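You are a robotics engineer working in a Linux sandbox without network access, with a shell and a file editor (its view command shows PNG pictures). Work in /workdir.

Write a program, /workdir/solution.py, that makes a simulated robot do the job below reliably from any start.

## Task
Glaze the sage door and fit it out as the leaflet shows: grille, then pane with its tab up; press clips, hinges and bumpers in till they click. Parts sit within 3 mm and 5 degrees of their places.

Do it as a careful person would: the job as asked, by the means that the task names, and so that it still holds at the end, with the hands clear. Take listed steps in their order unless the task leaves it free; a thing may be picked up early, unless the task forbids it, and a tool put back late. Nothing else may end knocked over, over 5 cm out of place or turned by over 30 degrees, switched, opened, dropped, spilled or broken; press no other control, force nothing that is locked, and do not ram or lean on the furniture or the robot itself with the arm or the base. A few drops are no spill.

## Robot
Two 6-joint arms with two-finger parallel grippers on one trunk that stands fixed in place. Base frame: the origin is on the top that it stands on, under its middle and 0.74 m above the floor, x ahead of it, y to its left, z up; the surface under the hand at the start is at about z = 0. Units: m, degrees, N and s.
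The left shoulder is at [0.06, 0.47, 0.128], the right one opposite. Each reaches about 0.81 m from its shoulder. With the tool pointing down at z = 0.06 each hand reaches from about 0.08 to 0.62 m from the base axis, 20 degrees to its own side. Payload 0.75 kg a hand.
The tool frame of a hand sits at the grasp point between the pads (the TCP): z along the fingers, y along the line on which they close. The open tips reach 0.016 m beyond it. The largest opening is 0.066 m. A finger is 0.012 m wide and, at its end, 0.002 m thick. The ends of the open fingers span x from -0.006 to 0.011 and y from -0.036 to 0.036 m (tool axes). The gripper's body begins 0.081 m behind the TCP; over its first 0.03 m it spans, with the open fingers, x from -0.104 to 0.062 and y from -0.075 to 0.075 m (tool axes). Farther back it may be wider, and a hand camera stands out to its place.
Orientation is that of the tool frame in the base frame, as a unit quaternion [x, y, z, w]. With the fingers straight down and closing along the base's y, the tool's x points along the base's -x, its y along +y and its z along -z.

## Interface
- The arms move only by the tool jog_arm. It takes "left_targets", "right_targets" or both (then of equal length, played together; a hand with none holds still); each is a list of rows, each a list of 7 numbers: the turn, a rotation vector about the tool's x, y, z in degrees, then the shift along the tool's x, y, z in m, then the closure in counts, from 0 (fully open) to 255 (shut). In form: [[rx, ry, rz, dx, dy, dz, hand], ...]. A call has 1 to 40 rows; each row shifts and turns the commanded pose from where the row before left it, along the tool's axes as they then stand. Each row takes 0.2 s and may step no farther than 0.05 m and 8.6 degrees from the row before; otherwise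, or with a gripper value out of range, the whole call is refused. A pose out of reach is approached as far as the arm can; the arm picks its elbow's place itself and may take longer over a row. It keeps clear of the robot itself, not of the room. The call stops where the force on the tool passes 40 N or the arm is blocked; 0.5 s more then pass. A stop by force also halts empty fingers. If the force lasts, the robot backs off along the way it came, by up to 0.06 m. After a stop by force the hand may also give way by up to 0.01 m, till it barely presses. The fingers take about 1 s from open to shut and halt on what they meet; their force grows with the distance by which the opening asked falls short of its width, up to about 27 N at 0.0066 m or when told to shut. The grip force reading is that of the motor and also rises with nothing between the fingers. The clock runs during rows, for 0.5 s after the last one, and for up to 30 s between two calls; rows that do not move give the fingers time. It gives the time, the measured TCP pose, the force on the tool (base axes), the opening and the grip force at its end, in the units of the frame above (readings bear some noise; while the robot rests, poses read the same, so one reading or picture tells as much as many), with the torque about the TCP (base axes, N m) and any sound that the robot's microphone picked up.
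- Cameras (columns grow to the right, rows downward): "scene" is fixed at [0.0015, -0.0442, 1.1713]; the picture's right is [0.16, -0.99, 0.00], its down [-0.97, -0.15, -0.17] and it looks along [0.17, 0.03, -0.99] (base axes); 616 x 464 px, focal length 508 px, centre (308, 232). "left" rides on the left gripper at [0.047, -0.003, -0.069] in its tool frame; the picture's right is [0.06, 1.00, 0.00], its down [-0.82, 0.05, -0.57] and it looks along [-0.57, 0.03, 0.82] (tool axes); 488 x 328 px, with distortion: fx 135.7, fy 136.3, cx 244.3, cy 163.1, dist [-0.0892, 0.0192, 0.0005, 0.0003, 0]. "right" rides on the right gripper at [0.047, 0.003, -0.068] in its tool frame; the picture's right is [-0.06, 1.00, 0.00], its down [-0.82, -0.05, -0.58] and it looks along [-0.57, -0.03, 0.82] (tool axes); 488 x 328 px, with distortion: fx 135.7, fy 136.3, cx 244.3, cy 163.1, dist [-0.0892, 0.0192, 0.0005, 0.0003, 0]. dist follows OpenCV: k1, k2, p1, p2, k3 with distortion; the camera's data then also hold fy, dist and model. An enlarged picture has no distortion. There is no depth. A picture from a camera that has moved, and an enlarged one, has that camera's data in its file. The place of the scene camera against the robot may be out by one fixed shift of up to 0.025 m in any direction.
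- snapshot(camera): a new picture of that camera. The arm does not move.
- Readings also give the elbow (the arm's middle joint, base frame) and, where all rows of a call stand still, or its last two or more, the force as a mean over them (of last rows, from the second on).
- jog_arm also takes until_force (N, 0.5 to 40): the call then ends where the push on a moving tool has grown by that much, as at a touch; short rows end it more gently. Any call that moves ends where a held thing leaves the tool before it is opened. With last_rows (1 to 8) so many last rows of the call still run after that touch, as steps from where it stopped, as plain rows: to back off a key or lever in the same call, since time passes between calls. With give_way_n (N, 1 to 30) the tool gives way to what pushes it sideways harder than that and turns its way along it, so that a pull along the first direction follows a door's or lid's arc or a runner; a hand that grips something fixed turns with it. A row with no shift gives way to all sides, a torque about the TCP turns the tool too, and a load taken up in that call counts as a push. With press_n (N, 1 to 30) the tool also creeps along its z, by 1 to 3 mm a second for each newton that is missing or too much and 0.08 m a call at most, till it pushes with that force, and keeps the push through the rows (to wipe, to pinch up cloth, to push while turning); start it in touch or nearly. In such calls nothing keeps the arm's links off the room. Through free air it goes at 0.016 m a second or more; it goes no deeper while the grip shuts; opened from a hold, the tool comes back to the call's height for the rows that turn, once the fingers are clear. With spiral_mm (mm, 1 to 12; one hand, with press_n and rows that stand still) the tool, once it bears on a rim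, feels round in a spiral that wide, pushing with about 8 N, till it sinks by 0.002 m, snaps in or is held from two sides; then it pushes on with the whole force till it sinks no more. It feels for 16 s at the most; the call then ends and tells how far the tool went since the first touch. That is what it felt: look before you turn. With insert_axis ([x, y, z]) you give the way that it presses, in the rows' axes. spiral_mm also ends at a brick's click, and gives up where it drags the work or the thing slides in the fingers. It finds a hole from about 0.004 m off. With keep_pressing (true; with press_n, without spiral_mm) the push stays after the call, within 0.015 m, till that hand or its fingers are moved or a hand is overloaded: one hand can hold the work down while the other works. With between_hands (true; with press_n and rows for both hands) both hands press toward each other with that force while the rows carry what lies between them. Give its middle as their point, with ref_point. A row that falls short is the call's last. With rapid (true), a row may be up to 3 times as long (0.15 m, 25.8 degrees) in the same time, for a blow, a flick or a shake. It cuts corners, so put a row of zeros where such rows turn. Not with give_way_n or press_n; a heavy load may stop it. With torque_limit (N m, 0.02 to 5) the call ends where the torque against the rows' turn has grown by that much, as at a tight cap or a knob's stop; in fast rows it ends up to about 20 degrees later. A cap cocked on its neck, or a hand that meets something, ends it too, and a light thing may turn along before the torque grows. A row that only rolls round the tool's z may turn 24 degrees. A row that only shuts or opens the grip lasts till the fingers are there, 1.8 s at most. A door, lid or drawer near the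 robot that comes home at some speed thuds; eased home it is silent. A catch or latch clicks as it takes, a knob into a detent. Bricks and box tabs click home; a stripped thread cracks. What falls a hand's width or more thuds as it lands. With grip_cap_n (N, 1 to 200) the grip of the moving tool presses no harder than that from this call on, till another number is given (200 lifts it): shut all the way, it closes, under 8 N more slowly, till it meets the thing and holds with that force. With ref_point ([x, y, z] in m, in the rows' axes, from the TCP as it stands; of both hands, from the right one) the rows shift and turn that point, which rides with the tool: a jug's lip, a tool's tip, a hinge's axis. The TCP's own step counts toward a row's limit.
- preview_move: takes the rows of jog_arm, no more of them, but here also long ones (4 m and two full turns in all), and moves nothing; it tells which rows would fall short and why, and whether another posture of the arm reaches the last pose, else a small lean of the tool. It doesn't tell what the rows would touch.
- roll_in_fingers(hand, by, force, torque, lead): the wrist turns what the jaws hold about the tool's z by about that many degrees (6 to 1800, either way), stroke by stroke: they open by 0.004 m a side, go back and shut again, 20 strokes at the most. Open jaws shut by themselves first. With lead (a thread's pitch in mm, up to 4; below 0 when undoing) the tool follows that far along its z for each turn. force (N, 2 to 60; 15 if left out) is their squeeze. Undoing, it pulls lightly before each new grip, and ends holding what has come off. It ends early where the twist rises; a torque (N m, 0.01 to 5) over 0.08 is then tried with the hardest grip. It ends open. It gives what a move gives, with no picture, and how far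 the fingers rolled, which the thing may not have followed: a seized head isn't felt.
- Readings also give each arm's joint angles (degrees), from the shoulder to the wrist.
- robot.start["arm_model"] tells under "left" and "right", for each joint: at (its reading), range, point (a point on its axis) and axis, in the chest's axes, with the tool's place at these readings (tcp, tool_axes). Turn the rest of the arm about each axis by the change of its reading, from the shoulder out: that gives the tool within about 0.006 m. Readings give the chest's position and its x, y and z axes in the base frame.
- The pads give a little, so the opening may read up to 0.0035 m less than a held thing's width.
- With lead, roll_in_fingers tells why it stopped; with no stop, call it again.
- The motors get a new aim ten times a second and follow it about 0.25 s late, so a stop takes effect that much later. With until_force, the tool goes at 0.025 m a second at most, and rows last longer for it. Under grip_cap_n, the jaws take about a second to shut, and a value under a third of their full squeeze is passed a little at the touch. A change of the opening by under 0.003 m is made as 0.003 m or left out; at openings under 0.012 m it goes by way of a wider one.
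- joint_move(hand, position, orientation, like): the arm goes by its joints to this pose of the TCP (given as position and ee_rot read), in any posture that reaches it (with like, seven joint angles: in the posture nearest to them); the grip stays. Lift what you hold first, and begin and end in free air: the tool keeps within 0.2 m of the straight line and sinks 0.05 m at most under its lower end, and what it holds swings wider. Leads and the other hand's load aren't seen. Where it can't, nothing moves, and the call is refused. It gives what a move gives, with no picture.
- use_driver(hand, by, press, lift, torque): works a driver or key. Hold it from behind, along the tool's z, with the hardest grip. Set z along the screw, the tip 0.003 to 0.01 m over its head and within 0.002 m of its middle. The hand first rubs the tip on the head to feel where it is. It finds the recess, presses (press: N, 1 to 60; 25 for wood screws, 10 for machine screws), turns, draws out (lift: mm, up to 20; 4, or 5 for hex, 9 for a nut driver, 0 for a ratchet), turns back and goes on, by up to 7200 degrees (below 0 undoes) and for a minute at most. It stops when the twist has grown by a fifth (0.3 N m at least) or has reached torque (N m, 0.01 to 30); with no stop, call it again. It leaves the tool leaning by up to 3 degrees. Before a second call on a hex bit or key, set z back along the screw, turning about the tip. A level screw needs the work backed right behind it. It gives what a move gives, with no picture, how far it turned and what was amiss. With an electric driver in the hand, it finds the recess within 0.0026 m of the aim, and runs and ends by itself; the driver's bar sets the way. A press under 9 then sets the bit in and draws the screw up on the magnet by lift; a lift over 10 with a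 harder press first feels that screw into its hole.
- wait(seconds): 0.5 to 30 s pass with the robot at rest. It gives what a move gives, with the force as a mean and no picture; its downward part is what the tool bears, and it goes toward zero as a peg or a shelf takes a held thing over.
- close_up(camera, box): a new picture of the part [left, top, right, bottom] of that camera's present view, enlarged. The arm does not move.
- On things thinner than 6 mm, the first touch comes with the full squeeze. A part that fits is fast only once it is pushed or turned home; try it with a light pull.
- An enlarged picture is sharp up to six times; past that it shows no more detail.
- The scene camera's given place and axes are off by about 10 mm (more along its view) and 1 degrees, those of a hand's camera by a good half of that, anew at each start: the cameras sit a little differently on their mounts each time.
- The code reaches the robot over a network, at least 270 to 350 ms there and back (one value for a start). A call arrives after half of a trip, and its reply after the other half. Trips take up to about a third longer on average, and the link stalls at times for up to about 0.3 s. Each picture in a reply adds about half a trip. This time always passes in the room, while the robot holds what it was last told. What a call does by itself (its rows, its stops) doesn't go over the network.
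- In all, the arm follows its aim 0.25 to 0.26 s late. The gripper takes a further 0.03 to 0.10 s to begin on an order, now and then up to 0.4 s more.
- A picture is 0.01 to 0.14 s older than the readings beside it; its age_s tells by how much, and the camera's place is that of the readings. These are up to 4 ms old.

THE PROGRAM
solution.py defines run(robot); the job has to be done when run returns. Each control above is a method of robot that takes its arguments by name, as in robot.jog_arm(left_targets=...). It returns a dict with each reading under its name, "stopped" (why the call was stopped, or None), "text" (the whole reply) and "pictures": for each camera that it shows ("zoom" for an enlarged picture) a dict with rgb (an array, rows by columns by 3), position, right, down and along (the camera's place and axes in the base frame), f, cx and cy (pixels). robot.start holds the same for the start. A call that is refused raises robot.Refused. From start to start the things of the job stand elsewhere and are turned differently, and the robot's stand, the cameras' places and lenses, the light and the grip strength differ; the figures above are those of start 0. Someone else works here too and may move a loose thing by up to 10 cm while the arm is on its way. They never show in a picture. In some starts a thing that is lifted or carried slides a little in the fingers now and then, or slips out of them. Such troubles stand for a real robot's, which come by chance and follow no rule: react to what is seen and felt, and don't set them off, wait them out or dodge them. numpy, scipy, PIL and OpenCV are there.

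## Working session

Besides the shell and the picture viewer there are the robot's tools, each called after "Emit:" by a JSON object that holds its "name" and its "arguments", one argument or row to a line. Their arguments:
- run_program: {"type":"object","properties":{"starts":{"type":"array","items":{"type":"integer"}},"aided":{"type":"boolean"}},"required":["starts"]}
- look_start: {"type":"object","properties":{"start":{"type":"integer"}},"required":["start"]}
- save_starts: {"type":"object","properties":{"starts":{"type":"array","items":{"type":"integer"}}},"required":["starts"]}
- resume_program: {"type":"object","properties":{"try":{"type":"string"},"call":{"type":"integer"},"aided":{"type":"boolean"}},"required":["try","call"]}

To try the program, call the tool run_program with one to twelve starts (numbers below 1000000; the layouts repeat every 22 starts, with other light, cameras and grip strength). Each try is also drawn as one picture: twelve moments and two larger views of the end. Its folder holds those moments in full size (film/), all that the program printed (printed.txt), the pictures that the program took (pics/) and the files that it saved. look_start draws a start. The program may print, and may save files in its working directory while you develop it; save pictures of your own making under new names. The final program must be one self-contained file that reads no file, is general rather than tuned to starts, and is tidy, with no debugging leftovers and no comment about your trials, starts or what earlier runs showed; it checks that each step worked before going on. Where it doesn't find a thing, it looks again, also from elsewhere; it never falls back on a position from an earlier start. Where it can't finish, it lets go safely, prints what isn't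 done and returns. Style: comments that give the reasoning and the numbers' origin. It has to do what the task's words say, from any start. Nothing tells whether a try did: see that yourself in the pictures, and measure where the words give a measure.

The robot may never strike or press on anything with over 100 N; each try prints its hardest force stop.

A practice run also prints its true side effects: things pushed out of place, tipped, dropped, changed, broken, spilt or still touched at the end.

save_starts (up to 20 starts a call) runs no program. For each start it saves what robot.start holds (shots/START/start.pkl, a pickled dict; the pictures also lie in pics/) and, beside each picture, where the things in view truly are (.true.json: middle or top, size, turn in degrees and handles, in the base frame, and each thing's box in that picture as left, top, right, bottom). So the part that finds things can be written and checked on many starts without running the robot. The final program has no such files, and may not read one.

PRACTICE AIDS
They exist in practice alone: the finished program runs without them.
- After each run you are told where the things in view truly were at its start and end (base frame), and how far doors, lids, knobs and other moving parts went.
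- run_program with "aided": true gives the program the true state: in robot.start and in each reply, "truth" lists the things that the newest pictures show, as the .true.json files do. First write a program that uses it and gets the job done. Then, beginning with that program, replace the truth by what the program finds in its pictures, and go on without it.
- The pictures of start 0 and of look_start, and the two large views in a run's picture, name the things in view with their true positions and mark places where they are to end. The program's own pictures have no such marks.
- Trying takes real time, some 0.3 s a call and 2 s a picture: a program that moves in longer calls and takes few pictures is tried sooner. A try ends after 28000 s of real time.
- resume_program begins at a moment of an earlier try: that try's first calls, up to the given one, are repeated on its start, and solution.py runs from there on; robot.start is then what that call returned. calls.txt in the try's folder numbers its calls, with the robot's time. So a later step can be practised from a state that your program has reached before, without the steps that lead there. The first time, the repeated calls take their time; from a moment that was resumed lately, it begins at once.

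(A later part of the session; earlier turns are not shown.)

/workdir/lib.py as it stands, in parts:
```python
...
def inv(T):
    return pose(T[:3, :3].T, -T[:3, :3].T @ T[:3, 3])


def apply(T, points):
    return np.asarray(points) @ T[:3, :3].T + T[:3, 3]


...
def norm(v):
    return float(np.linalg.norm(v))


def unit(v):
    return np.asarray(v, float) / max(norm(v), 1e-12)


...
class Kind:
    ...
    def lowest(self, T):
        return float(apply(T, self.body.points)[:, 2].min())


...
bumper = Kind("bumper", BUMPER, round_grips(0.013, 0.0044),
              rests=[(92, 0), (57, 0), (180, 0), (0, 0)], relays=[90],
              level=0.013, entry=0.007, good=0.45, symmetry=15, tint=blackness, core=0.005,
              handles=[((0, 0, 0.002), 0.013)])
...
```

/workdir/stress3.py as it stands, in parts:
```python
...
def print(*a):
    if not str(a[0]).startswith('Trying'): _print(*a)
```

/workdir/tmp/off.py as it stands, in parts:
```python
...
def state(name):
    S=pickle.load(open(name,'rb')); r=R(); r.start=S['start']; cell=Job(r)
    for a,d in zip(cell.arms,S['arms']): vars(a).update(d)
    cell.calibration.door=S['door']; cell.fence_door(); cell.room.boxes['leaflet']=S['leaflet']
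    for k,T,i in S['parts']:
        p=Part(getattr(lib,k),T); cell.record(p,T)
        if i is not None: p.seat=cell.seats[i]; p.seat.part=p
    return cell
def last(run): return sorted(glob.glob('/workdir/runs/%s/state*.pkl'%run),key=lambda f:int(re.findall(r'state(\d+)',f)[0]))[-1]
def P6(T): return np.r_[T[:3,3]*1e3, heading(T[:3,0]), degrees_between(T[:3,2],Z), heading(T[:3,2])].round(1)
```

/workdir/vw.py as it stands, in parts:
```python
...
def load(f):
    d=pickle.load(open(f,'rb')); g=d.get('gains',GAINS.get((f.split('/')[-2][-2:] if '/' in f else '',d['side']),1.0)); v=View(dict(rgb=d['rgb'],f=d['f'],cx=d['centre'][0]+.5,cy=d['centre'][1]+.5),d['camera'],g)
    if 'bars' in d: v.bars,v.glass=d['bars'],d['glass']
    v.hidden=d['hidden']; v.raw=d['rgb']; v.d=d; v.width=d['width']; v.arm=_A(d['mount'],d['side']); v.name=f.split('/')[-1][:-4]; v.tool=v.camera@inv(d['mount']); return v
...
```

```bash
cd /workdir && cat src/e_arm.py
```

```text
# ---------------------------------------------------------------- the arms

JOINTS = [0, 1, 3, 4, 5, 6]             # the third of the seven reported joints is a dummy
FRICTION = np.radians([0.12, 0.54, 0.45, 0.17, 0.20, 0.17])     # how far each joint trails its command
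STIFFNESS = np.array([50, 300, 260, 12, 42, 12])                 # N m a radian, from pushes on the door
# The robot keeps clear of its own body: preview_move refuses a waist outside these angles
# (above 0 is toward the other arm) and an elbow folded further than this.
WAIST, ELBOW = np.radians([-64, 76.5]), np.radians(149)
OPEN = 0.066
OVER_LOOSE = 0.06                       # nothing that lies about is higher than the pane's tab, 51 mm
# The cameras' stated mounts, averaged over many pictures.
MOUNTS = {"left": pose(rot(np.radians([-28.10, -26.49, 83.61])), (0.04703, -0.00283, -0.06853)),
          "right": pose(rot(np.radians([-26.88, -28.57, 90.19])), (0.04703, 0.00283, -0.06853))}
# One finger's outline as its camera sees it, with y counted from the gripping face.
FINGER = np.array([(0.0163, 0.0197, -0.0242), (0.0085, 0.0015, 0.0158), (0.0085, 0, 0.0158),
                   (-0.0015, 0, 0.0158), (-0.0156, 0.0040, -0.0242)])
# What makes an arm's readings wrong, with standard deviations: six joint zeros, four joints'
# sag per N m, the shift and the lean of its foot, and the shift and the turn of its camera.
ERRORS = np.r_[np.radians([1, 1, 1, 2.5, 2.5, 2.5]), np.radians([0.1, 0.15, 0.4, 0.4]),
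               0.006, 0.006, 0.002, np.radians([0.4, 0.4]), spread(7, 0.6)]


def hand_pose(tip, yaw, tilt=0.0):
    """The tool with its fingertips at tip. At yaw 0 the camera is on the robot's side of the
    fingers; a tilt above 0 lowers the camera and points the fingers away from it."""
    return shift(tip) @ turn(Z, yaw) @ pose(DOWN) @ turn(Y, -tilt) @ shift(-TIP)


def finger_outline(width, side):
    return (FINGER + [0, width / 2, 0]) * [1, side, 1]


class Arm:
    """One arm: its kinematics, the model of its errors, its moves and its camera.

    "Read" poses are those that the robot reports and obeys; all others are true poses."""

    def __init__(self, robot, side, room):
        self.robot, self.side, self.room = robot, side, room
        model, chest = robot.start["arm_model"][side], np.array(robot.start["chest position"])
        self.zero = np.radians(model["at"])[JOINTS]
        self.limits = np.radians(model["range"])[JOINTS]
        self.limits[0], self.limits[2, 1] = WAIST, ELBOW
        self.axes = np.array([unit(model["axis"][k]) for k in JOINTS])
        self.points = np.array(model["point"])[JOINTS] + chest
        self.home = pose(rot(rotvec(np.array(model["tool_axes"]).T)), model["tcp"] + chest)
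        self.shoulder = self.points[1]
        self.errors = np.zeros(len(ERRORS))
        self.pairs = []                 # the tool's pose as a picture implies it, with its place as read
        self.bias = np.zeros(6)         # by how much these differ, in base axes and in tool axes
        self.balances = [np.ones(3)]    # white balances found on the door
        self.closure = 0
        self.heard = ""
        self.load = np.zeros((0, 3))    # points on what the hand holds, in the tool frame
        self.note(robot.start)
        self.command = self.read        # the pose that the motors have been told, as far as known
        self.doubt = 1.0                # its variance, as a share of one move's scatter

    # Kinematics.

    def chain(self, q):
        """The tool's pose, and each joint's axis and place, at joint angles q."""
        R, p, axes, points = np.eye(3), np.zeros(3), [], []
        for axis, point, angle in zip(self.axes, self.points, q - self.zero):
            axes.append(R @ axis)
            points.append(R @ point + p)
            R = R @ rot(axis * angle)
            p = points[-1] - R @ point
        return pose(R, p) @ self.home, np.array(axes), np.array(points)

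    def joints_for(self, T):
        """Joint angles for a read pose, elbow up and wrist bent down; None if it is too far."""
        a, G = self.axes, T @ inv(self.home)
        upper, fore = self.points[2] - self.shoulder, self.points[4] - self.points[2]
        wrist = apply(G, self.points[4]) - self.shoulder
        cosine = (wrist @ wrist - upper @ upper - fore @ fore) / (2 * norm(upper) * norm(fore))
        if cosine > 0.999:
            return None
        waist = angle_about(a[0], upper + fore, wrist)
        elbow = np.arccos(max(cosine, -1)) - angle_about(a[2], upper, fore)
        lift = angle_about(a[1], upper + rot(a[2] * elbow) @ fore, rot(-a[0] * waist) @ wrist)
        rest = (rot(a[0] * waist) @ rot(a[1] * lift) @ rot(a[2] * elbow)).T @ G[:3, :3]
        pitch = np.arccos(np.clip(a[3] @ rest @ a[5], -1, 1)) - angle_about(a[4], a[3], a[5])
        roll = angle_about(a[3], rot(a[4] * pitch) @ a[5], rest @ a[5])
        spin = angle_about(a[5], a[4], (rot(a[3] * roll) @ rot(a[4] * pitch)).T @ rest @ a[4])
        return wrapped(self.zero + [waist, lift, elbow, roll, pitch, spin])

    def margin(self, q):
        """Degrees left to the nearest joint limit, or to a nearly stretched elbow or straight wrist."""
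        if q is None:
            return -99.0
        left = np.degrees(np.minimum(q - self.limits[:, 0], self.limits[:, 1] - q))
        return float(min(left.min(), np.degrees(q[2]) - 14, np.degrees(q[4]) - 12))

    # From readings to the truth and back.

    def deviation(self, q):
        """The motion from the read to the true tool at q, and what each error adds to it, as
        a shift of the origin and a turn."""
        tool, axes, points = self.chain(q)
        # Rough masses (kg) of upper arm, forearm and hand, for the torque that bends each joint.
        loads = [(1, (points[1] + points[2]) / 2, 0.8), (3, (points[2] + points[4]) / 2, 0.75),
                 (4, (points[4] + tool[:3, 3]) / 2, 0.75)]
        torque = np.array([sum(-9.8 * mass * axes[k] @ cross(centre - points[k], Z)
                               for last, centre, mass in loads if last >= k) for k in range(1, 5)])
        e = self.errors
        foot = shift(self.shoulder + e[10:13]) @ pose(rot([e[13], e[14], 0])) @ shift(-self.shoulder)
        bent, axes, points = self.chain(q + e[:6] + np.r_[0, e[6:10] * torque, 0])
        joints = np.c_[np.cross(points, axes), axes].T
        leans = np.array([np.r_[cross(self.shoulder, axis), axis] for axis in (X, Y)]).T
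        return foot @ bent @ inv(tool), np.c_[joints, joints[:, 1:5] * torque, np.eye(6)[:, :3], leans]

    def mount(self):
        stated = MOUNTS[self.side]
        return pose(rot(self.errors[18:]) @ stated[:3, :3], stated[:3, 3] + self.errors[15:18])

    @property
    def pose(self):
        return self.deviation(self.q)[0] @ self.read

    def aim(self, T):
        """The joint readings at which the tool is truly at T; None if it is too far."""
        q = self.joints_for(T)
        for _ in range(2):
            if q is not None:
                q = self.joints_for(inv(self.deviation(q)[0]) @ T)
        return q

    # Moves.

    def note(self, reply):
        def reading(name):
            return np.array(reply[f"{self.side}_{name}"], float)
        self.read = pose(quaternion_matrix(reading("ee_rot")), reading("position"))
        self.q = np.radians(reading("joint angles"))[JOINTS]
        self.width, self.fresh = float(reading("width")), True
        self.force = reading("mean force" if f"{self.side}_mean force" in reply else "ft_force")

    def here(self):
        """The joint angles worked out from the read pose, which is finer than their own readings."""
        q = self.joints_for(self.read)
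        return self.q if q is None or abs(q - self.q).max() > 0.05 else q

    def jog(self, poses, **options):
        """Commands these read poses, one a row as far as its limits allow. Returns why it stopped, or None."""
        way = [self.command]
        for T in poses:
            x = step_between(way[-1], T)
            count = int(max(norm(x[:3]) / 0.049, np.degrees(norm(x[3:])) / 8.5)) + 1
            way += [stepped(way[-1], x * (k + 1) / count) for k in range(count)]
        rows = [[*np.degrees(x[3:]).round(5).tolist(), *x[:3].round(7).tolist(), self.closure]
                for x in map(step_between, way, way[1:])]
        for first in range(0, len(rows), 40):
            reply = self.robot.jog_arm(**{f"{self.side}_targets": rows[first:first + 40]}, **options)
            self.note(reply)
            self.heard += reply.get("heard", "")
            self.command, stopped = way[min(first + 40, len(rows))], reply["stopped"]
            if "out of reach" in reply["text"] and norm(self.command[:3, 3] - self.read[:3, 3]) > 0.015:
                stopped = "it fell short"
            if stopped:                 # a stop puts the command back on the tool
                self.command, self.doubt = self.read, 9.0
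                if "left the tool" in stopped:
                    self.load = self.load[:0]
                return stopped.split(";")[0].split(": ")[-1]
        return None

    def unbend(self, position):
        """Goes by the joints to this place, fingers down. From a nearly straight arm, rows may
        bend the elbow the wrong way."""
        self.note(self.robot.joint_move(hand=self.side, position=list(position), orientation=[0, 1, 0, 0]))
        self.command, self.doubt = self.read, 9.0

    def follow(self, path, touching=False, **options):
        """Goes through the joint angles in path.

        Each joint is led by its friction while it moves, and then relaxed so that it doesn't
        creep on. Unless the tool may be touching something, what it misses by corrects the
        estimate of the command."""
        if any(q is None for q in path):
            raise OutOfReach(f"the {self.side} arm is too short for that")
        steps = np.diff([self.here()] + path, axis=0)
        led = [self.chain(q + FRICTION * np.clip(step / (0.1 * FRICTION), -1, 1))[0] for q, step in zip(path, steps)]
        goal = self.chain(path[-1])[0]
        stopped = self.jog(led + [led[-1], goal], **options)
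        if not stopped and not touching:
            self.doubt += max(0, norm(step_between(goal, self.read) / spread(2.5, 1)) ** 2 - 4)
            gain = self.doubt / (self.doubt + 1)
            self.command, self.doubt = blend(goal, self.read, gain), gain + 0.08
        return stopped

    def line_to(self, T, step=0.02, degrees=5.0, start=None):
        """Joint angles along the straight way to T."""
        first, start = (self.here(), self.pose) if start is None else (self.aim(start), start)
        x = step_between(start, T)
        count = int(max(norm(x[:3]) / step, np.degrees(norm(x[3:])) / degrees)) + 1
        path = [self.aim(blend(start, T, (k + 1) / count)) for k in range(count)]
        least = min(-2, max(-20, self.margin(first) - 1))       # an arm at a limit may always move off it
        if min(map(self.margin, path)) < least or abs(np.diff([first] + path, axis=0)).max() > 1:
            raise OutOfReach(f"the {self.side} arm can't reach along that line")
        return path

    def move(self, T, step=0.02, degrees=5.0, **options):
        return self.follow(self.line_to(T, step, degrees), **options)

    def swing_path(self, start, goal, step=0.03):
        """Joint angles along the straight way in joint space, starting and ending gently."""
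        share = np.linspace(0, 1, 25)
        tools = [self.chain(start + (goal - start) * s)[0] for s in share]
        steps = [step_between(a, b) for a, b in zip(tools, tools[1:])]
        rows = np.r_[0, np.cumsum([max(norm(x[:3]) / step, np.degrees(norm(x[3:])) / 7) + 1e-6 for x in steps])]
        speeds = np.ones(int(rows[-1]) + 2)
        speeds[[0, -1]] = 0.5
        marks = np.cumsum(speeds) / speeds.sum() * rows[-1]
        return [start + (goal - start) * s for s in np.interp(marks, rows, share)]

    def shape(self):
        return np.vstack([finger_shape(self.width)[::5], BODY, self.load])

    def clear_at(self, q):
        """Whether hand and load pass over everything loose, and with the forearm well by all else."""
        tool, _, points = self.chain(q)
        hand = apply(self.deviation(q)[0] @ tool, self.shape())
        forearm = np.vstack([np.linspace(points[2], points[4], 6), points[5]])
        return hand[:, 2].min() > OVER_LOOSE and self.room.gap(hand) > 0.015 and self.room.gap(forearm) > 0.045

    def raised(self, T, height):
        """T lifted till hand and load are this high, and drawn in where the arm is too short for that."""
        rise = height - apply(T, self.shape())[:, 2].min()
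        if rise <= 0:
            return T
        inward = unit((self.shoulder - T[:3, 3]) * [1, 1, 0])
        for back in np.arange(0, 0.2, 0.01):
            above = shift(rise * Z + back * inward) @ T
            if self.margin(self.aim(above)) > -1:
                return above
        raise OutOfReach(f"the {self.side} arm can't rise there")

    def backed(self, T, distance):
        """T drawn back along the fingers, by less where the arm is too short or too folded for that."""
        for share in (1, 0.8, 0.6, 0.4):
            back = T @ shift(0, 0, -distance * share)
            if self.margin(self.aim(back)) > 0:
                break
        return back

    def travel(self, T, step=0.03):
        """Goes to T through free air: up, round by the joints and down, no higher than need be."""
        start = self.pose
        if self.aim(T) is None:
            raise OutOfReach(f"the {self.side} arm is too short for that")
        hub = self.aim(hand_pose(self.shoulder * [1, 1, 0] + unit([1, -self.shoulder[1], 0]) * 0.3 + 0.2 * Z, 0))
        for height, via in ((0.075, []), (0.11, []), (0.15, []), (0.2, []), (0.15, [hub])):
            lifted, over = self.raised(start, height), self.raised(T, height)
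            rise = [] if lifted is start else self.line_to(lifted, 0.02)
            corners = [rise[-1] if rise else self.here(), *via, self.aim(over)]
            swing = [q for a, b in zip(corners, corners[1:]) for q in self.swing_path(a, b, step)]
            if all(self.clear_at(q) for q in swing[:-1]):
                break
        else:
            raise OutOfReach(f"no free way for the {self.side} arm")
        self.doubt += 0.3               # how far the arm sags depends on its posture
        stopped = self.follow(rise + swing + ([] if over is T else self.line_to(T, 0.015, start=over)))
        if stopped:
            raise Trouble(f"the {self.side} arm stopped on its way ({stopped})")

    def lower(self, T, step=0.002):
        """Goes down to T, where it may meet something; returns how far above T it ends.

        Friction can leave the tool some millimetres high, so the command goes on by up to 3 mm
        at a time, till the tool is there, no longer follows or bears on something. In free air
        the force reads up to 3.5 N."""
        more, last = 0.0, np.inf
        for _ in range(5):
            stopped = self.move(up(-more) @ T, step, touching=True)
            high = apply(self.pose, TIP)[2] - apply(T, TIP)[2]
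            say('    lower', self.robot.n, more * 1e3, high * 1e3, self.force)   #dev
            if stopped or high < 0.001 or high > last - 0.0008 or self.force[2] > 4.5:
                break
            more, last = more + np.clip(high, 0.002, 0.003), high
        return high

    def grip(self, width, now=True, **options):
        """Sets the opening, at once or with the next move."""
        self.closure = int(np.clip(round(255 * (1 - width / OPEN)), 0, 255))
        if now:
            self.jog([self.command], **options)

    def push(self, forces, heard):
        """Pushes straight down with the fingertips, with one force after another till this sound
        is heard, and lets off again.

        A command straight below the tips would push sideways too, as the arm is far softer that
        way. So each joint is wound up by just the torque that it has to give."""
        q = self.here()
        tool, axes, points = self.chain(q)
        per_newton = -np.cross(axes, apply(tool, TIP) - points)[:, 2] / STIFFNESS
        wound, short = 0.0, -4.0

        def wind(to):
            return [self.chain(q + newtons * per_newton)[0] for newtons in np.linspace(wound, to, 6)[1:]]
        for force in forces:
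            way = wind(force + short)
            if self.jog(way + [way[-1]] * 3):
                return heard in self.heard
            wound = force + short
            short = float(np.clip(wound - self.force[2], -8, 6))
            say('  push', force, self.robot.n, self.force, apply(self.pose, TIP) * 1e3, self.heard)   #dev
            if heard in self.heard:
                break
        self.jog(wind(0))
        return heard in self.heard

    def feel_round(self):
        """Lets the robot feel for an opening in a spiral, and takes its push off afterwards: a
        stop on force puts the command back on the tool."""
        self.jog([self.command] * 3, press_n=8, spiral_mm=4, insert_axis=(-self.pose[2, :3]).tolist())
        self.jog([up(-0.002 * k) @ self.command for k in (1, 2, 3, 4)], until_force=1.5)

    # The camera.

    def look(self, at=None, half=0.05, box=(94, 0, 394, 200)):
        """A picture that spans half to either side of the point at, or else this box of pixels."""
        if at is not None:
            q = apply(inv(self.pose @ self.mount()), at)
            flat = q[:2] / max(q[2], 0.01)
            r2 = min(flat @ flat, 3.0)
            # The lens as stated: 135.7 px, barrel distortion, 488 x 328 px; 6 times is the sharp limit.
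            centre = flat * (1 - 0.0892 * r2 + 0.0192 * r2 * r2) * 135.7 + (244.3, 163.1)
            size = np.clip(135.7 * half / max(q[2], 0.01), 27.5, 150) * np.array([488 / 328, 1])
            centre = np.clip(centre, size, (488, 328) - size)
            box = [*(centre - size), *(centre + size)]
        picture = self.robot.close_up(camera=self.side, box=[round(b) for b in box])["pictures"]["zoom"]
        axes = np.array([picture["right"], picture["down"], picture["along"]]).T
        implied = pose(rot(rotvec(axes)), picture["position"]) @ inv(MOUNTS[self.side])
        if self.fresh:
            self.learn_bias(implied)
        self.read, self.fresh = self.unbiased(implied), False     # the arm may have crept since its reading
        view = View(picture, self.pose @ self.mount(), np.median(self.balances, axis=0))
        view.arm, view.q, view.implied, view.width = self, self.q, implied, self.width
        self.hide_fingers(view)
        return view

    def learn_bias(self, implied):
        """Pictures and readings differ by a fixed 2 mm or so, and by 0.3 mm of creep."""
        self.pairs.append((implied, self.read[:3, 3]))
        effects = np.vstack([np.c_[np.eye(3), T[:3, :3]] for T, _ in self.pairs])
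        gaps = np.concatenate([T[:3, 3] - place for T, place in self.pairs])
        weights = np.ones(len(gaps))
        for _ in range(3):
            self.bias = np.linalg.solve(effects.T * weights @ effects + 0.02 * np.eye(6), effects.T * weights @ gaps)
            weights = 1 / (1 + ((gaps - effects @ self.bias) / 0.0005) ** 2)

    def unbiased(self, implied):
        return shift(-self.bias[:3]) @ implied @ shift(-self.bias[3:])

    def hide_fingers(self, view):
        """Masks each finger from its tip to the picture's corner."""
        view.hidden[:] = 0
        tool = view.camera @ inv(self.mount())
        for side in (-1, 1):
            uv = view.pixels(finger_outline(view.width, side), tool)
            ends = [uv[k] + 9 * (uv[k] - uv[near]) for k, near in ((4, 3), (0, 1))]
            corner = np.vstack([uv, ends[0], ends[0] + ends[1] - uv[2], ends[1]]).round().astype(np.int32)
            cv2.fillPoly(view.hidden, [corner], 1)
            cv2.polylines(view.hidden, [corner], True, 1, 7)
```

```bash
cd /workdir && cat dev.py | head -70; cat tmp/off.py; W=170 ./lg.sh 043_start182 | sed -n 50,55p; grep -n "approach" runs/043_start182/log.txt | head -3; cat lg.sh; sed -n '/^def refine/,$p' src/cb_find.py
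```

```text
# ---- development helpers (never part of the final program)
import pickle, time, traceback
LOG = open('log.txt', 'w')
def say(*a):
    def f(x):
        if isinstance(x, np.ndarray): return np.array2string(x, precision=2, suppress_small=True, max_line_width=250)
        if isinstance(x, float): return '%.3f' % x
        return str(x)
    LOG.write(' '.join(f(x) for x in a) + '\n'); LOG.flush()
class Spy:
    def __init__(s, robot): s.r = robot; s.start = robot.start; s.Refused = robot.Refused; s.n = 0; s.cap = 2600; s.last = robot.start; s.calls = open('mycalls.txt', 'w'); s.truth = {}
    def __getattr__(s, name):
        def call(**k):
            r = getattr(s.r, name)(**k); s.n += 1
            if name != 'close_up': s.last = r
            if r.get('time', 0) > s.cap: s.cap += 300; raise TimeoutError('dev cap')
            if 'truth' in r: s.truth = r['truth']
            opts = {a: (len(b) if a.endswith('targets') else b) for a, b in k.items()}
            side = 'left' if 'left_targets' in k else 'right'
            extra = {a: b for a, b in r.items() if a not in s.start and a not in ('truth',)}
            if 'lick' in r.get('text','') or r.get('stopped') or 'press_n' in k: extra['text'] = [l for l in r['text'].splitlines() if not l.startswith(('left_','right_','chest','time'))]
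            s.calls.write(f"{s.n} {name} {opts} " + (f"t={r.get('time')} p={r.get(side+'_position')} F={r.get(side+'_ft_force')} w={r.get(side+'_width')} g={r.get(side+'_grasp_force')} stop={r.get('stopped')} {extra}" if name != 'close_up' else '') + '\n'); s.calls.flush()
            return r
        return call
def keep(view, tag, **extra):
    d = dict(rgb=view.raw, f=view.f, centre=view.centre, camera=view.camera, hidden=view.hidden.copy(), width=view.width, side=view.arm.side, mount=view.arm.mount(), n=view.arm.robot.n, truth=view.arm.robot.truth, gains=np.median(view.arm.balances,axis=0), bars=view.bars, glass=view.glass, **extra)
    pickle.dump(d, open('v%03d_%s.pkl' % (view.arm.robot.n, tag), 'wb'))
_sight = Cell.sight_door
def _sight2(s, view, rough=False):
    f = fit_door(view, s.door, rough); e = step_between(s.door, f.T)
    say('door', view.arm.side, view.arm.robot.n, 'share', f.share, f.count, 'mm', e[:3] * 1e3, 'deg', np.degrees(e[3:]))
    return _sight(s, view, rough)
Cell.sight_door = _sight2
def P6(T): return np.r_[T[:3,3]*1e3, heading(T[:3,0]), degrees_between(T[:3,2],Z), heading(T[:3,2])].round(1)
def D6(A,B): x=step_between(A,B); return np.r_[x[:3]*1e3,np.degrees(x[3:])]
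def save_state(cell, name=None):
    n=cell.left.robot.n; name=name or 'state%d.pkl'%n; say('saved',name)
    pickle.dump(dict(parts=[(p.kind.name,p.T,p.seat and cell.seats.index(p.seat)) for p in getattr(cell,'parts',[])],leaflet=cell.room.boxes['leaflet'],face=cell.leaflet,door=cell.door, n=cell.left.robot.n, start={k: v for k, v in cell.left.robot.start.items() if k != 'pictures'},
        arms=[{k: v for k, v in vars(a).items() if k not in ('robot', 'room')} for a in cell.arms],
        sightings=[(cell.arms.index(s[0]),) + s[1:] for s in cell.calibration.sightings]), open(name, 'wb'))
def load_state(robot, name):
    S = pickle.load(open(name, 'rb')); robot.start = S['start']; cell = globals().get('Job', Stock)(robot)
    for a, d in zip(cell.arms, S['arms']): vars(a).update(d)
    cell.calibration.door = S['door']; cell.calibration.sightings = [(cell.arms[s[0]],) + s[1:] for s in S['sightings']]; cell.fence_door()
    if 'leaflet' in S: cell.room.boxes['leaflet']=S['leaflet']
    else: cell.fence_leaflet(cell.door @ shift(JIG_HALF[0] + 0.016, -0.04, -DOOR_TOP), 0.31)
    robot.n = S['n']; cell.leaflet = S.get('face')
    for k,T,i in S.get('parts',[]):
        p=Part(globals()[k],T); cell.record(p,T)
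        if i is not None: p.seat=cell.seats[i]; p.seat.part=p
    return cell
import sys,re; sys.path.insert(0,'/workdir')
from vw import *
import lib
class R:
    class Refused(Exception): pass
def state(name):
    S=pickle.load(open(name,'rb')); r=R(); r.start=S['start']; cell=Job(r)
    for a,d in zip(cell.arms,S['arms']): vars(a).update(d)
    cell.calibration.door=S['door']; cell.fence_door(); cell.room.boxes['leaflet']=S['leaflet']
    for k,T,i in S['parts']:
        p=Part(getattr(lib,k),T); cell.record(p,T)
        if i is not None: p.seat=cell.seats[i]; p.seat.part=p
    return cell
def last(run): return sorted(glob.glob('/workdir/runs/%s/state*.pkl'%run),key=lambda f:int(re.findall(r'state(\d+)',f)[0]))[-1]
def P6(T): return np.r_[T[:3,3]*1e3, heading(T[:3,0]), degrees_between(T[:3,2],Z), heading(T[:3,2])].round(1)
LEG bumper right 137 costs 5.414 1.381 [ 357.1 -115.5 17.2 113.7 92. 113.7] tilts [47, 47] w 0.013 to [ 241.1 -102.4 56.6 -0.3 92. -0.3] False
 approach 140 0.530 0.593 [1.36 0.49 2.39 0.83 2.97 0.33]
 approach 142 0.476 0.508 [ 0.5 -0.01 0.8 -0.28 -1.22 0.85]
 round it 148 [ 0.76 0.19 -1.06 -0.22 0.66 0.59] [-1.2 -1.7 0.1]
 gripped 149 0.000 [ 0.72 0.16 -1.26 -0.28 0.67 0.45]
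TROUBLE 149 the fingers closed to 0 mm on the bumper
70:  approach 140 0.530 0.593 [1.36 0.49 2.39 0.83 2.97 0.33]
71:  approach 142 0.476 0.508 [ 0.5  -0.01  0.8  -0.28 -1.22  0.85]
#!/bin/sh
# lg.sh run-prefix [from-call] [to-call]: the log without the chatter
cat /workdir/runs/$1*/log.txt | grep -v "sits?\|    lower\|^door\|^saved\|unturned" | sed 's/  */ /g; s/np.float64//g' | cut -c1-${W:-170}
def refine(views, kind, T, mm, degrees, expected=None):
    """Fits a part that is within about so many mm and degrees of pose T, and rates it in the last view."""
    view = views[-1]
    per_mm = view.f / norm(view.camera[:3, 3] - T[:3, 3]) / 1000
    first = np.clip(per_mm * np.max(mm), 3, 16)
    reaches = np.geomspace(first, 1.5, int(np.log(first / 1.5) / 0.35) + 2)
    fit = fit_edges(views, kind.shape.edges, T, spread(mm, degrees), reaches, expected=expected)
    fit.merit = fit.share * (1 if fit.T[2, 2] > 0.7 else 0.85)  # on its side, a hinge fits any straight edge a little
    if kind.round and fit.count:
        fit.merit = (fit.share + likeness(view, kind, fit.T, per_mm)) / 2
    return fit


def likeness(view, kind, T, per_mm):
    """Up to 1 if a plain part's outline holds all of its colour, and edges within it show where
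    it has them and nowhere else. That tells a clip that stands from one that is upside down."""
    def grown(mask, mm):
        return cv2.dilate(mask.astype(np.uint8), np.ones((2 * round(mm * per_mm) + 1,) * 2)) > 0
    inside, seen = kind.shape.mask(view, T) > 0, view.hidden == 0
    near = grown(inside, 3) & seen & (inside | ~view.bars)
    tint = kind.tint(view)[near] / 100
    filled = np.minimum(tint, inside[near]).sum() / (np.maximum(tint, inside[near]).sum() + 1)
    uv = view.pixels(kind.shape.edges(apply(inv(T), view.camera[:3, 3]))[:, :3], T)
    edges = np.zeros_like(inside)
    edges[tuple(uv[view.shows(uv)].round().astype(int).T[::-1])] = True
    busy = np.hypot(*np.gradient(cv2.GaussianBlur(view.rgb.mean(2), (0, 0), 1))) * per_mm > 8
    stray = (busy & seen & ~grown(edges | ~inside, 1.2)).sum() / ((inside & seen).sum() + 1)
    missing = (edges & ~grown(busy, 0.6)).sum() / (edges.sum() + 1)
    return filled - min(0.4, 6 * stray) - 0.7 * missing


def improve(views, kind, T, mm, degrees, tries=6):
    """Like refine, but starts afresh from a little aside while the fit is poor, as it may have
    settled on a neighbouring edge or a shadow."""
    best = refine(views, kind, T, mm, degrees)
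    for jitter in np.random.default_rng(0).normal(size=(tries, 6)):
        if best.merit > 0.7:
            break
        start = stepped(best.T, 0.6 * jitter * spread(mm, degrees))
        best = max(best, refine(views, kind, start, mm, degrees), key=lambda fit: fit.merit)
    return best


def identify(view, kind, fallen, spot, reach, tries=6):
    """The best fit of such a part within reach of spot, however it may lie."""
    def doubt(T):
        return (2 + 8 * norm(T[:2, 2]), 2, 9) if kind.round else kind.lean
    mm = max(4, 100 * kind.radius)
    best = None
    for rest in kind.rests + kind.tumbles * fallen:
        T = search(view, kind, spot, reach, kind.attitudes(*rest))[1]
        fit = refine([view], kind, T, mm, doubt(T))
        best = fit if best is None or fit.merit > best.merit else best
        if best.merit > 0.8:
            break
    return max(best, improve([view], kind, best.T, mm, doubt(best.T), tries), key=lambda fit: fit.merit)


def sightings(view, kind, fallen, centre, half, wanted):
    """Fits to whatever looks like this kind of part in a square, at the spots that are wanted."""
    if kind.core:
        spots = [spot for spot in patches(view, kind, centre, half) if wanted(spot)][:10]
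    else:
        # Too shiny or too thin for a patch. Each tile is searched as it looks from the camera.
        count = round(half / kind.radius)
        tiles = (np.mgrid[:count, :count, :1].reshape(3, -1).T * 2 + (1 - count, 1 - count, 0)) * half / count
        scores, places = [0.0], [centre]
        for tile, rest in itertools.product(tiles, kind.rests[:1] + kind.tumbles * fallen):
            score, T = search(view, kind, centre + tile, half / count, kind.attitudes(*rest))
            if score > 2 and wanted(apply(T, kind.middle)):
                scores.append(score / 10 + refine([view], kind, T, 5, kind.lean).merit)
                places.append(apply(T, kind.middle))
        spots = peaks(np.array(scores), np.array(places), 0, 0.3 * kind.radius)[:2]
    fits = [identify(view, kind, fallen, spot, 0.3 * kind.radius, 0 if kind.round else 2) for spot in spots]
    for fit in fits:                    # a glimpse at the picture's edge proves less
        fit.merit *= 0.4 + 0.6 * view.shows(view.pixels(kind.shape.points, fit.T)).mean()
    return fits
```

Emit:
{"name": "save_starts", "arguments": {
  "starts": [182]
}}

```text
shots/182: start.pkl, pics/000_scene.true.json, pics/000_right.true.json, pics/000_left.true.json
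```

```bash
cd /workdir && ls runs/043_start182 | tr '\n' ' '; cat tmp/t_a.py; cat vw.py
```

```text
calls.txt film film.png log.txt mycalls.txt pics printed.txt solution.py state55.pkl v055_leaflet.pkl v058_scan.pkl v060_pane_ex.pkl v062_pane_ex.pkl v064_grille_ex.pkl v066_grille_ex.pkl v069_scan.pkl v071_hinge_ex.pkl v073_hinge_ex.pkl v075_clip_ex.pkl v077_clip_ex.pkl v079_scan.pkl v081_scan.pkl v083_scan.pkl v085_clip_ex.pkl v087_clip_ex.pkl v089_clip_ex.pkl v091_clip_ex.pkl v093_scan.pkl v095_scan.pkl v097_hinge_ex.pkl v099_hinge_ex.pkl v101_clip_ex.pkl v103_clip_ex.pkl v105_bumper_ex.pkl v107_bumper_ex.pkl v109_scan.pkl v111_scan.pkl v113_scan.pkl v115_scan.pkl v117_scan.pkl v120_scan.pkl v123_scan.pkl v125_scan.pkl v128_scan.pkl v130_scan.pkl v133_scan.pkl v135_bumper_ex.pkl v137_bumper_ex.pkl v140_bumper_ap.pkl v142_bumper_ap.pkl v153_bumper_ex.pkl v155_bumper_ex.pkl v157_bumper_ex.pkl v159_bumper_ex.pkl v161_bumper_ex.pkl v163_bumper_ex.pkl v165_bumper_ex.pkl v167_bumper_ex.pkl v169_bumper_ex.pkl v171_bumper_ex.pkl v173_bumper_ex.pkl v175_bumper_ex.pkl v177_bumper_ex.pkl v179_bumper_ex.pkl v181_bumper_ex.pkl v183_bumper_ex.pkl v185_bumper_ex.pkl v187_bumper_ex.pkl v189_bumper_ex.pkl v191_bumper_ex.pkl v193_bumper_ex.pkl v195_bumper_ex.pkl v197_bumper_ex.pkl v199_bumper_ex.pkl v201_bumper_ex.pkl v203_bumper_ex.pkl v205_bumper_ex.pkl v207_bumper_ex.pkl v209_bumper_ex.pkl v211_bumper_ex.pkl v213_bumper_ex.pkl v215_bumper_ex.pkl v217_bumper_ex.pkl v219_bumper_ex.pkl v221_bumper_ex.pkl v223_bumper_ex.pkl v225_bumper_ex.pkl v227_bumper_ex.pkl v229_bumper_ex.pkl v231_scan.pkl v233_scan.pkl v235_scan.pkl v237_scan.pkl v239_scan.pkl v242_scan.pkl v244_scan.pkl v247_scan.pkl v249_scan.pkl v251_scan.pkl v253_scan.pkl v256_scan.pkl v259_scan.pkl v262_scan.pkl v264_scan.pkl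 v267_scan.pkl v270_scan.pkl v273_scan.pkl v276_scan.pkl v279_bumper_ex.pkl v281_bumper_ex.pkl v283_bumper_ex.pkl v285_bumper_ex.pkl v287_bumper_ex.pkl v289_bumper_ex.pkl v291_bumper_ex.pkl v293_bumper_ex.pkl v295_bumper_ex.pkl v297_bumper_ex.pkl v299_bumper_ex.pkl v301_bumper_ex.pkl v303_bumper_ex.pkl v305_bumper_ex.pkl v307_bumper_ex.pkl v309_bumper_ex.pkl import sys; sys.path.insert(0,'/workdir')
from vw import *
ims=[]
for f in sys.argv[1:]:
    f=glob.glob('runs/'+f)[0]; v=load(f); kind=globals()[f.split('/')[-1].split('_')[1]]; T=v.d['T']
    ims.append(draw(v,[(v.pixels(kind.shape.edges(apply(inv(T),v.camera[:3,3]))[::3,:3],T),(255,0,0))],gamma=.7))
sheet(ims,3,scale=.8)
import pickle,glob,sys; sys.path[:0]=['/workdir']
from lib import *
from PIL import Image,ImageDraw
np.set_printoptions(precision=2,suppress=True,linewidth=200)
import os
GAINS=pickle.load(open('/workdir/tmp/gains.pkl','rb')) if os.path.exists('/workdir/tmp/gains.pkl') else {}
class _A:
    def __init__(s,m,side): s.m=m; s.side=side
    def mount(s): return s.m
def load(f):
    d=pickle.load(open(f,'rb')); g=d.get('gains',GAINS.get((f.split('/')[-2][-2:] if '/' in f else '',d['side']),1.0)); v=View(dict(rgb=d['rgb'],f=d['f'],cx=d['centre'][0]+.5,cy=d['centre'][1]+.5),d['camera'],g)
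    if 'bars' in d: v.bars,v.glass=d['bars'],d['glass']
    v.hidden=d['hidden']; v.raw=d['rgb']; v.d=d; v.width=d['width']; v.arm=_A(d['mount'],d['side']); v.name=f.split('/')[-1][:-4]; v.tool=v.camera@inv(d['mount']); return v
def loads(pat): return [load(f) for f in sorted(glob.glob(pat))]
def draw(v,marks=(),k=1,gamma=1,label=None):
    im=(255*(v.raw/255.)**gamma).astype(np.uint8); im=cv2.resize(im,None,fx=k,fy=k,interpolation=cv2.INTER_CUBIC)
    for uv,c in marks:
        for p in np.atleast_2d(uv):
            p=(p+.5)*k-.5
            if abs(p).max()<5000: cv2.circle(im,(int(round(p[0]*8)),int(round(p[1]*8))),7,c,-1,cv2.LINE_AA,3)
    cv2.putText(im,label or v.name,(3,13),0,.45,(255,255,0),1,cv2.LINE_AA); return im
def sheet(ims,cols,out='/workdir/tmp/a.png',scale=1):
    h=max(i.shape[0] for i in ims); w=max(i.shape[1] for i in ims); rows=-(-len(ims)//cols)
    S=np.zeros((rows*h,cols*w,3),np.uint8)
    for n,i in enumerate(ims):
        if i.ndim==2: i=np.dstack([i]*3)
        S[n//cols*h:n//cols*h+i.shape[0],n%cols*w:n%cols*w+i.shape[1]]=i
    if scale!=1: S=cv2.resize(S,None,fx=scale,fy=scale,interpolation=cv2.INTER_AREA)
    Image.fromarray(S).save(out)
if __name__=='__main__':
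    sheet([draw(v,gamma=float(sys.argv[4]) if len(sys.argv)>4 else 1) for v in loads(sys.argv[1])],int(sys.argv[2]),scale=float(sys.argv[3]) if len(sys.argv)>3 else 1)
def rect(v,T,xr,yr,k=4,gamma=1,grid=10):
    """plane z=0 of pose T; x to the right, y down; k px per mm"""
    x,y=np.meshgrid(np.arange(xr[0],xr[1],1/k),np.arange(yr[0],yr[1],1/k)); uv=v.pixels(np.dstack([x,y,0*x])/1000,T).astype(np.float32)
    im=cv2.remap((255*(v.raw/255.)**gamma).astype(np.uint8),uv[...,0],uv[...,1],cv2.INTER_CUBIC); o=im.copy()
    for a in range(-(-xr[0]//grid)*grid,xr[1],grid): cv2.line(o,(int((a-xr[0])*k),0),(int((a-xr[0])*k),9999),(255,0,0) if a==0 else (0,255,255),1); cv2.putText(im,str(a),(int((a-xr[0])*k)+1,10),0,.3,(255,255,0)); cv2.putText(o,str(a),(int((a-xr[0])*k)+1,10),0,.3,(255,255,0))
    for a in range(-(-yr[0]//grid)*grid,yr[1],grid): cv2.line(o,(0,int((a-yr[0])*k)),(9999,int((a-yr[0])*k)),(255,0,0) if a==0 else (0,255,255),1); cv2.putText(im,str(a),(0,int((a-yr[0])*k)),0,.3,(255,255,0)); cv2.putText(o,str(a),(0,int((a-yr[0])*k)),0,.3,(255,255,0))
    return cv2.addWeighted(im,.7,o,.3,0)
def tri(pairs):
    A=np.zeros((3,3)); b=np.zeros(3); rays=[]
    for v,p in pairs:
        d=unit(v.camera[:3,:3]@np.r_[(np.array(p)-v.centre)/v.f,1]); M=np.eye(3)-np.outer(d,d); A+=M; b+=M@v.camera[:3,3]
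    P=np.linalg.solve(A,b); return P,[round(norm(v.pixels(P)-p),1) for v,p in pairs]
```

```bash
cd /workdir && python3 tmp/t_a.py '043_start182/v135*' '043_start182/v137*' '043_start182/v140*' '043_start182/v142*' '043_start182/v153*' '043_start182/v155*'; cd tmp; cat > t182.py <<'E'
from off import *
import json
for f in glob.glob('/workdir/shots/182/pics/*.true.json'):
    j=json.load(open(f)); 
    for t in (j if isinstance(j,list) else j.get('things',j)):
        if 'bumper' in str(t)[:60] or 'door' in str(t)[:60]: print(f[-20:],str(t)[:250])
c=state(last('043_start182')); print(P6(c.door))
for n in (135,137,140,142,153,155):
    v=load(glob.glob('/workdir/runs/043_start182/v%d*'%n)[0]); T=v.d['T']; s=unit(v.camera[:3,3]-T[:3,3])
    print(n,P6(T),'in door',apply(inv(c.door),T[:3,3])*1e3,'sight',s,'low',bumper.lowest(T)*1e3, 'dist',norm(v.camera[:3,3]-T[:3,3]))
E
python3 t182.py
```

```text
/000_scene.true.json {'name': 'stem bumper', 'centre': [0.353, -0.112, 0.018], 'size': [0.013, 0.013, 0.016], 'yaw': 114.0, 'tilt': 92, 'foot_top_z': [0.012, 0.025]}
/000_scene.true.json {'name': 'stem bumper', 'centre': [0.027, -0.217, 0.006], 'size': [0.013, 0.013, 0.016], 'yaw': 123.0, 'tilt': 92, 'foot_top_z': [0.0, 0.013], 'box': [430, 297, 437, 304]}
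/000_scene.true.json {'name': 'sage door', 'centre': [0.335, -0.005, 0.04], 'size': [0.33, 0.24, 0.02], 'yaw': -90.0, 'tilt': 0, 'foot_top_z': [0.03, 0.05], 'box': [200, 152, 376, 306]}
/000_right.true.json {'name': 'stem bumper', 'centre': [0.353, -0.112, 0.018], 'size': [0.013, 0.013, 0.016], 'yaw': 114.0, 'tilt': 92, 'foot_top_z': [0.012, 0.025]}
/000_right.true.json {'name': 'stem bumper', 'centre': [0.027, -0.217, 0.006], 'size': [0.013, 0.013, 0.016], 'yaw': 123.0, 'tilt': 92, 'foot_top_z': [0.0, 0.013]}
/000_right.true.json {'name': 'sage door', 'centre': [0.335, -0.005, 0.04], 'size': [0.33, 0.24, 0.02], 'yaw': -90.0, 'tilt': 0, 'foot_top_z': [0.03, 0.05], 'box': [294, -81, 652, 142]}
s/000_left.true.json {'name': 'stem bumper', 'centre': [0.353, -0.112, 0.018], 'size': [0.013, 0.013, 0.016], 'yaw': 114.0, 'tilt': 92, 'foot_top_z': [0.012, 0.025], 'box': [180, 127, 187, 134]}
s/000_left.true.json {'name': 'stem bumper', 'centre': [0.027, -0.217, 0.006], 'size': [0.013, 0.013, 0.016], 'yaw': 123.0, 'tilt': 92, 'foot_top_z': [0.0, 0.013]}
s/000_left.true.json {'name': 'sage door', 'centre': [0.335, -0.005, 0.04], 'size': [0.33, 0.24, 0.02], 'yaw': -90.0, 'tilt': 0, 'foot_top_z': [0.03, 0.05], 'box': [122, 55, 330, 176]}
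[339.5  -7.9  50.   -0.3   0.    0. ]
135 [ 357.4 -115.6   14.2  -88.5   94.2  113.4] in door [  18.52 -107.6   -35.77] sight [-0.1   0.09  0.99] low 7.584915657189109 dist 0.17277151195540402
137 [ 348.7 -113.2    8.2   21.    57.6   14.1] in door [   9.78 -105.2   -41.79] sight [0.41 0.03 0.91] low 2.7324878469438323 dist 0.1570093244890469
140 [ 356.5 -113.1   18.5  -46.5   89.   114.6] in door [  17.63 -105.06  -31.53] sight [-0.33  0.84  0.44] low 12.00495063416708 dist 0.15570248739775747
142 [ 356.2 -112.3   19.2   99.3   93.2  114.3] in door [  17.28 -104.32  -30.83] sight [-0.36  0.88  0.31] low 12.672453228882503 dist 0.11754585573371945
153 [ 359.9 -119.8   17.1   78.5   55.3   77.4] in door [  21.07 -111.73  -32.9 ] sight [-0.15  0.03  0.99] low 11.654245470096111 dist 0.17673882054999374
155 [ 360.5 -118.7   19.6   74.3   53.9   77.8] in door [  21.58 -110.63  -30.41] sight [0.16 0.35 0.92] low 14.034664282857666 dist 0.14834205715348572
```

View /workdir/tmp/a.png

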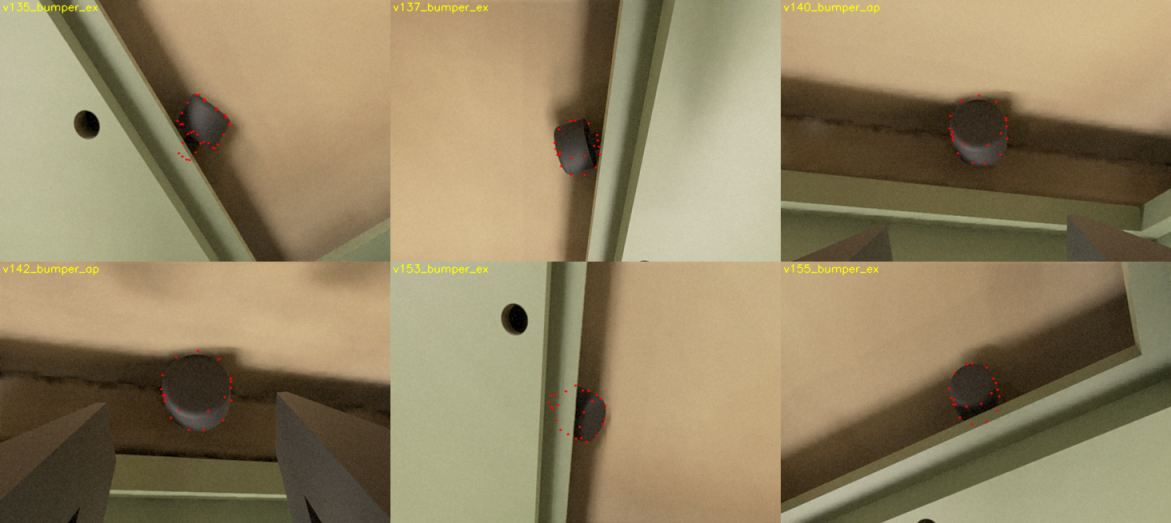

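```bash
cd /workdir/tmp && cat > t_depth.py <<'E'
from off import *
rows=[]
for d in sorted(glob.glob('/workdir/runs/04[013]_start*')):
    L=open(d+'/log.txt').read().splitlines()
    for i,l in enumerate(L):
        m=re.match(r'LEG (clip|bumper) (\w+) (\d+) costs \S+ \S+ \[([^\]]*)\] tilts \[(\d+)',l)
        if not m: continue
        p=np.array(m[4].split(),float); ns=[]; res='?'
        for l2 in L[i+1:i+25]:
            if l2.startswith('LEG'): break
            if l2.startswith('  approach'): ns.append(int(l2.split()[1]))
            if l2.startswith('  gripped'): res=float(l2.split()[2]); break
        if len(ns)<2: continue
        try: vs=[pickle.load(open(glob.glob(d+'/v%03d_*_ap.pkl'%n)[0],'rb')) for n in ns[:2]]
        except Exception as e: continue
        kind=getattr(lib,m[1]); al=[]
        for v in vs:
            s=unit(v['camera'][:3,3]-v['T'][:3,3]); al.append((v['T'][:3,3]*1e3-p[:3])@s)
        mv=vs[1]['T'][:3,3]*1e3-p[:3]
        rows.append((m[1],al[0],al[1],norm(mv-al[1]*s),int(m[5]),p[4],p[2],vs[1]['T'][2,3]*1e3,res,d[-12:],m[3]))
for k in ('clip','bumper'):
    a=np.array([r[1:5] for r in rows if r[0]==k]); print(k,len(a),'along1 mean/sd',a[:,0].mean(),a[:,0].std(),'along2',a[:,1].mean(),a[:,1].std(),'lat',a[:,2].mean(), np.percentile(a[:,1],[2,10,50,90,98]))
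for r in rows:
    if abs(r[2])>2.2 or (r[8]!='?' and r[8]<2): print([round(x,1) if isinstance(x,float) else x for x in map(lambda x: float(x) if isinstance(x,np.floating) else x,r)])
E
python3 t_depth.py
```

```text
clip 268 along1 mean/sd -0.09244680748564914 1.074173488926909 along2 -0.06834585792345915 1.0239015610160593 lat 0.43666958975941306 [-1.67 -0.81  0.01  0.66  1.19]
bumper 213 along1 mean/sd -0.12117312660778513 0.726550726896159 along2 0.10287857517060504 0.6734618161840531 lat 0.4629821457332566 [-0.98 -0.54  0.08  0.76  1.54]
['clip', 8.4, 8.9, 2.3, 50, 180.0, 58.8, 59.2, 21.7, '041_start158', '612']
['clip', -7.7, -6.7, 1.1, 21, 41.0, 56.3, 52.3, 22.4, '043_start178', '354']
['clip', -6.6, -6.1, 1.4, 21, 41.0, 56.1, 52.5, 22.4, '043_start178', '398']
['clip', -4.9, -5.6, 0.4, 16, 41.0, 56.6, 52.5, 22.4, '043_start178', '464']
['bumper', -2.3, -4.0, 1.9, 27, 57.0, 55.5, 54.6, 11.2, '043_start178', '881']
['bumper', 2.8, 3.7, 0.9, 47, 92.0, 17.2, 19.2, 0.0, '043_start182', '137']
['bumper', 2.9, 2.5, 3.2, 42, 57.0, 5.0, 9.0, 10.5, '043_start184', '870']
```

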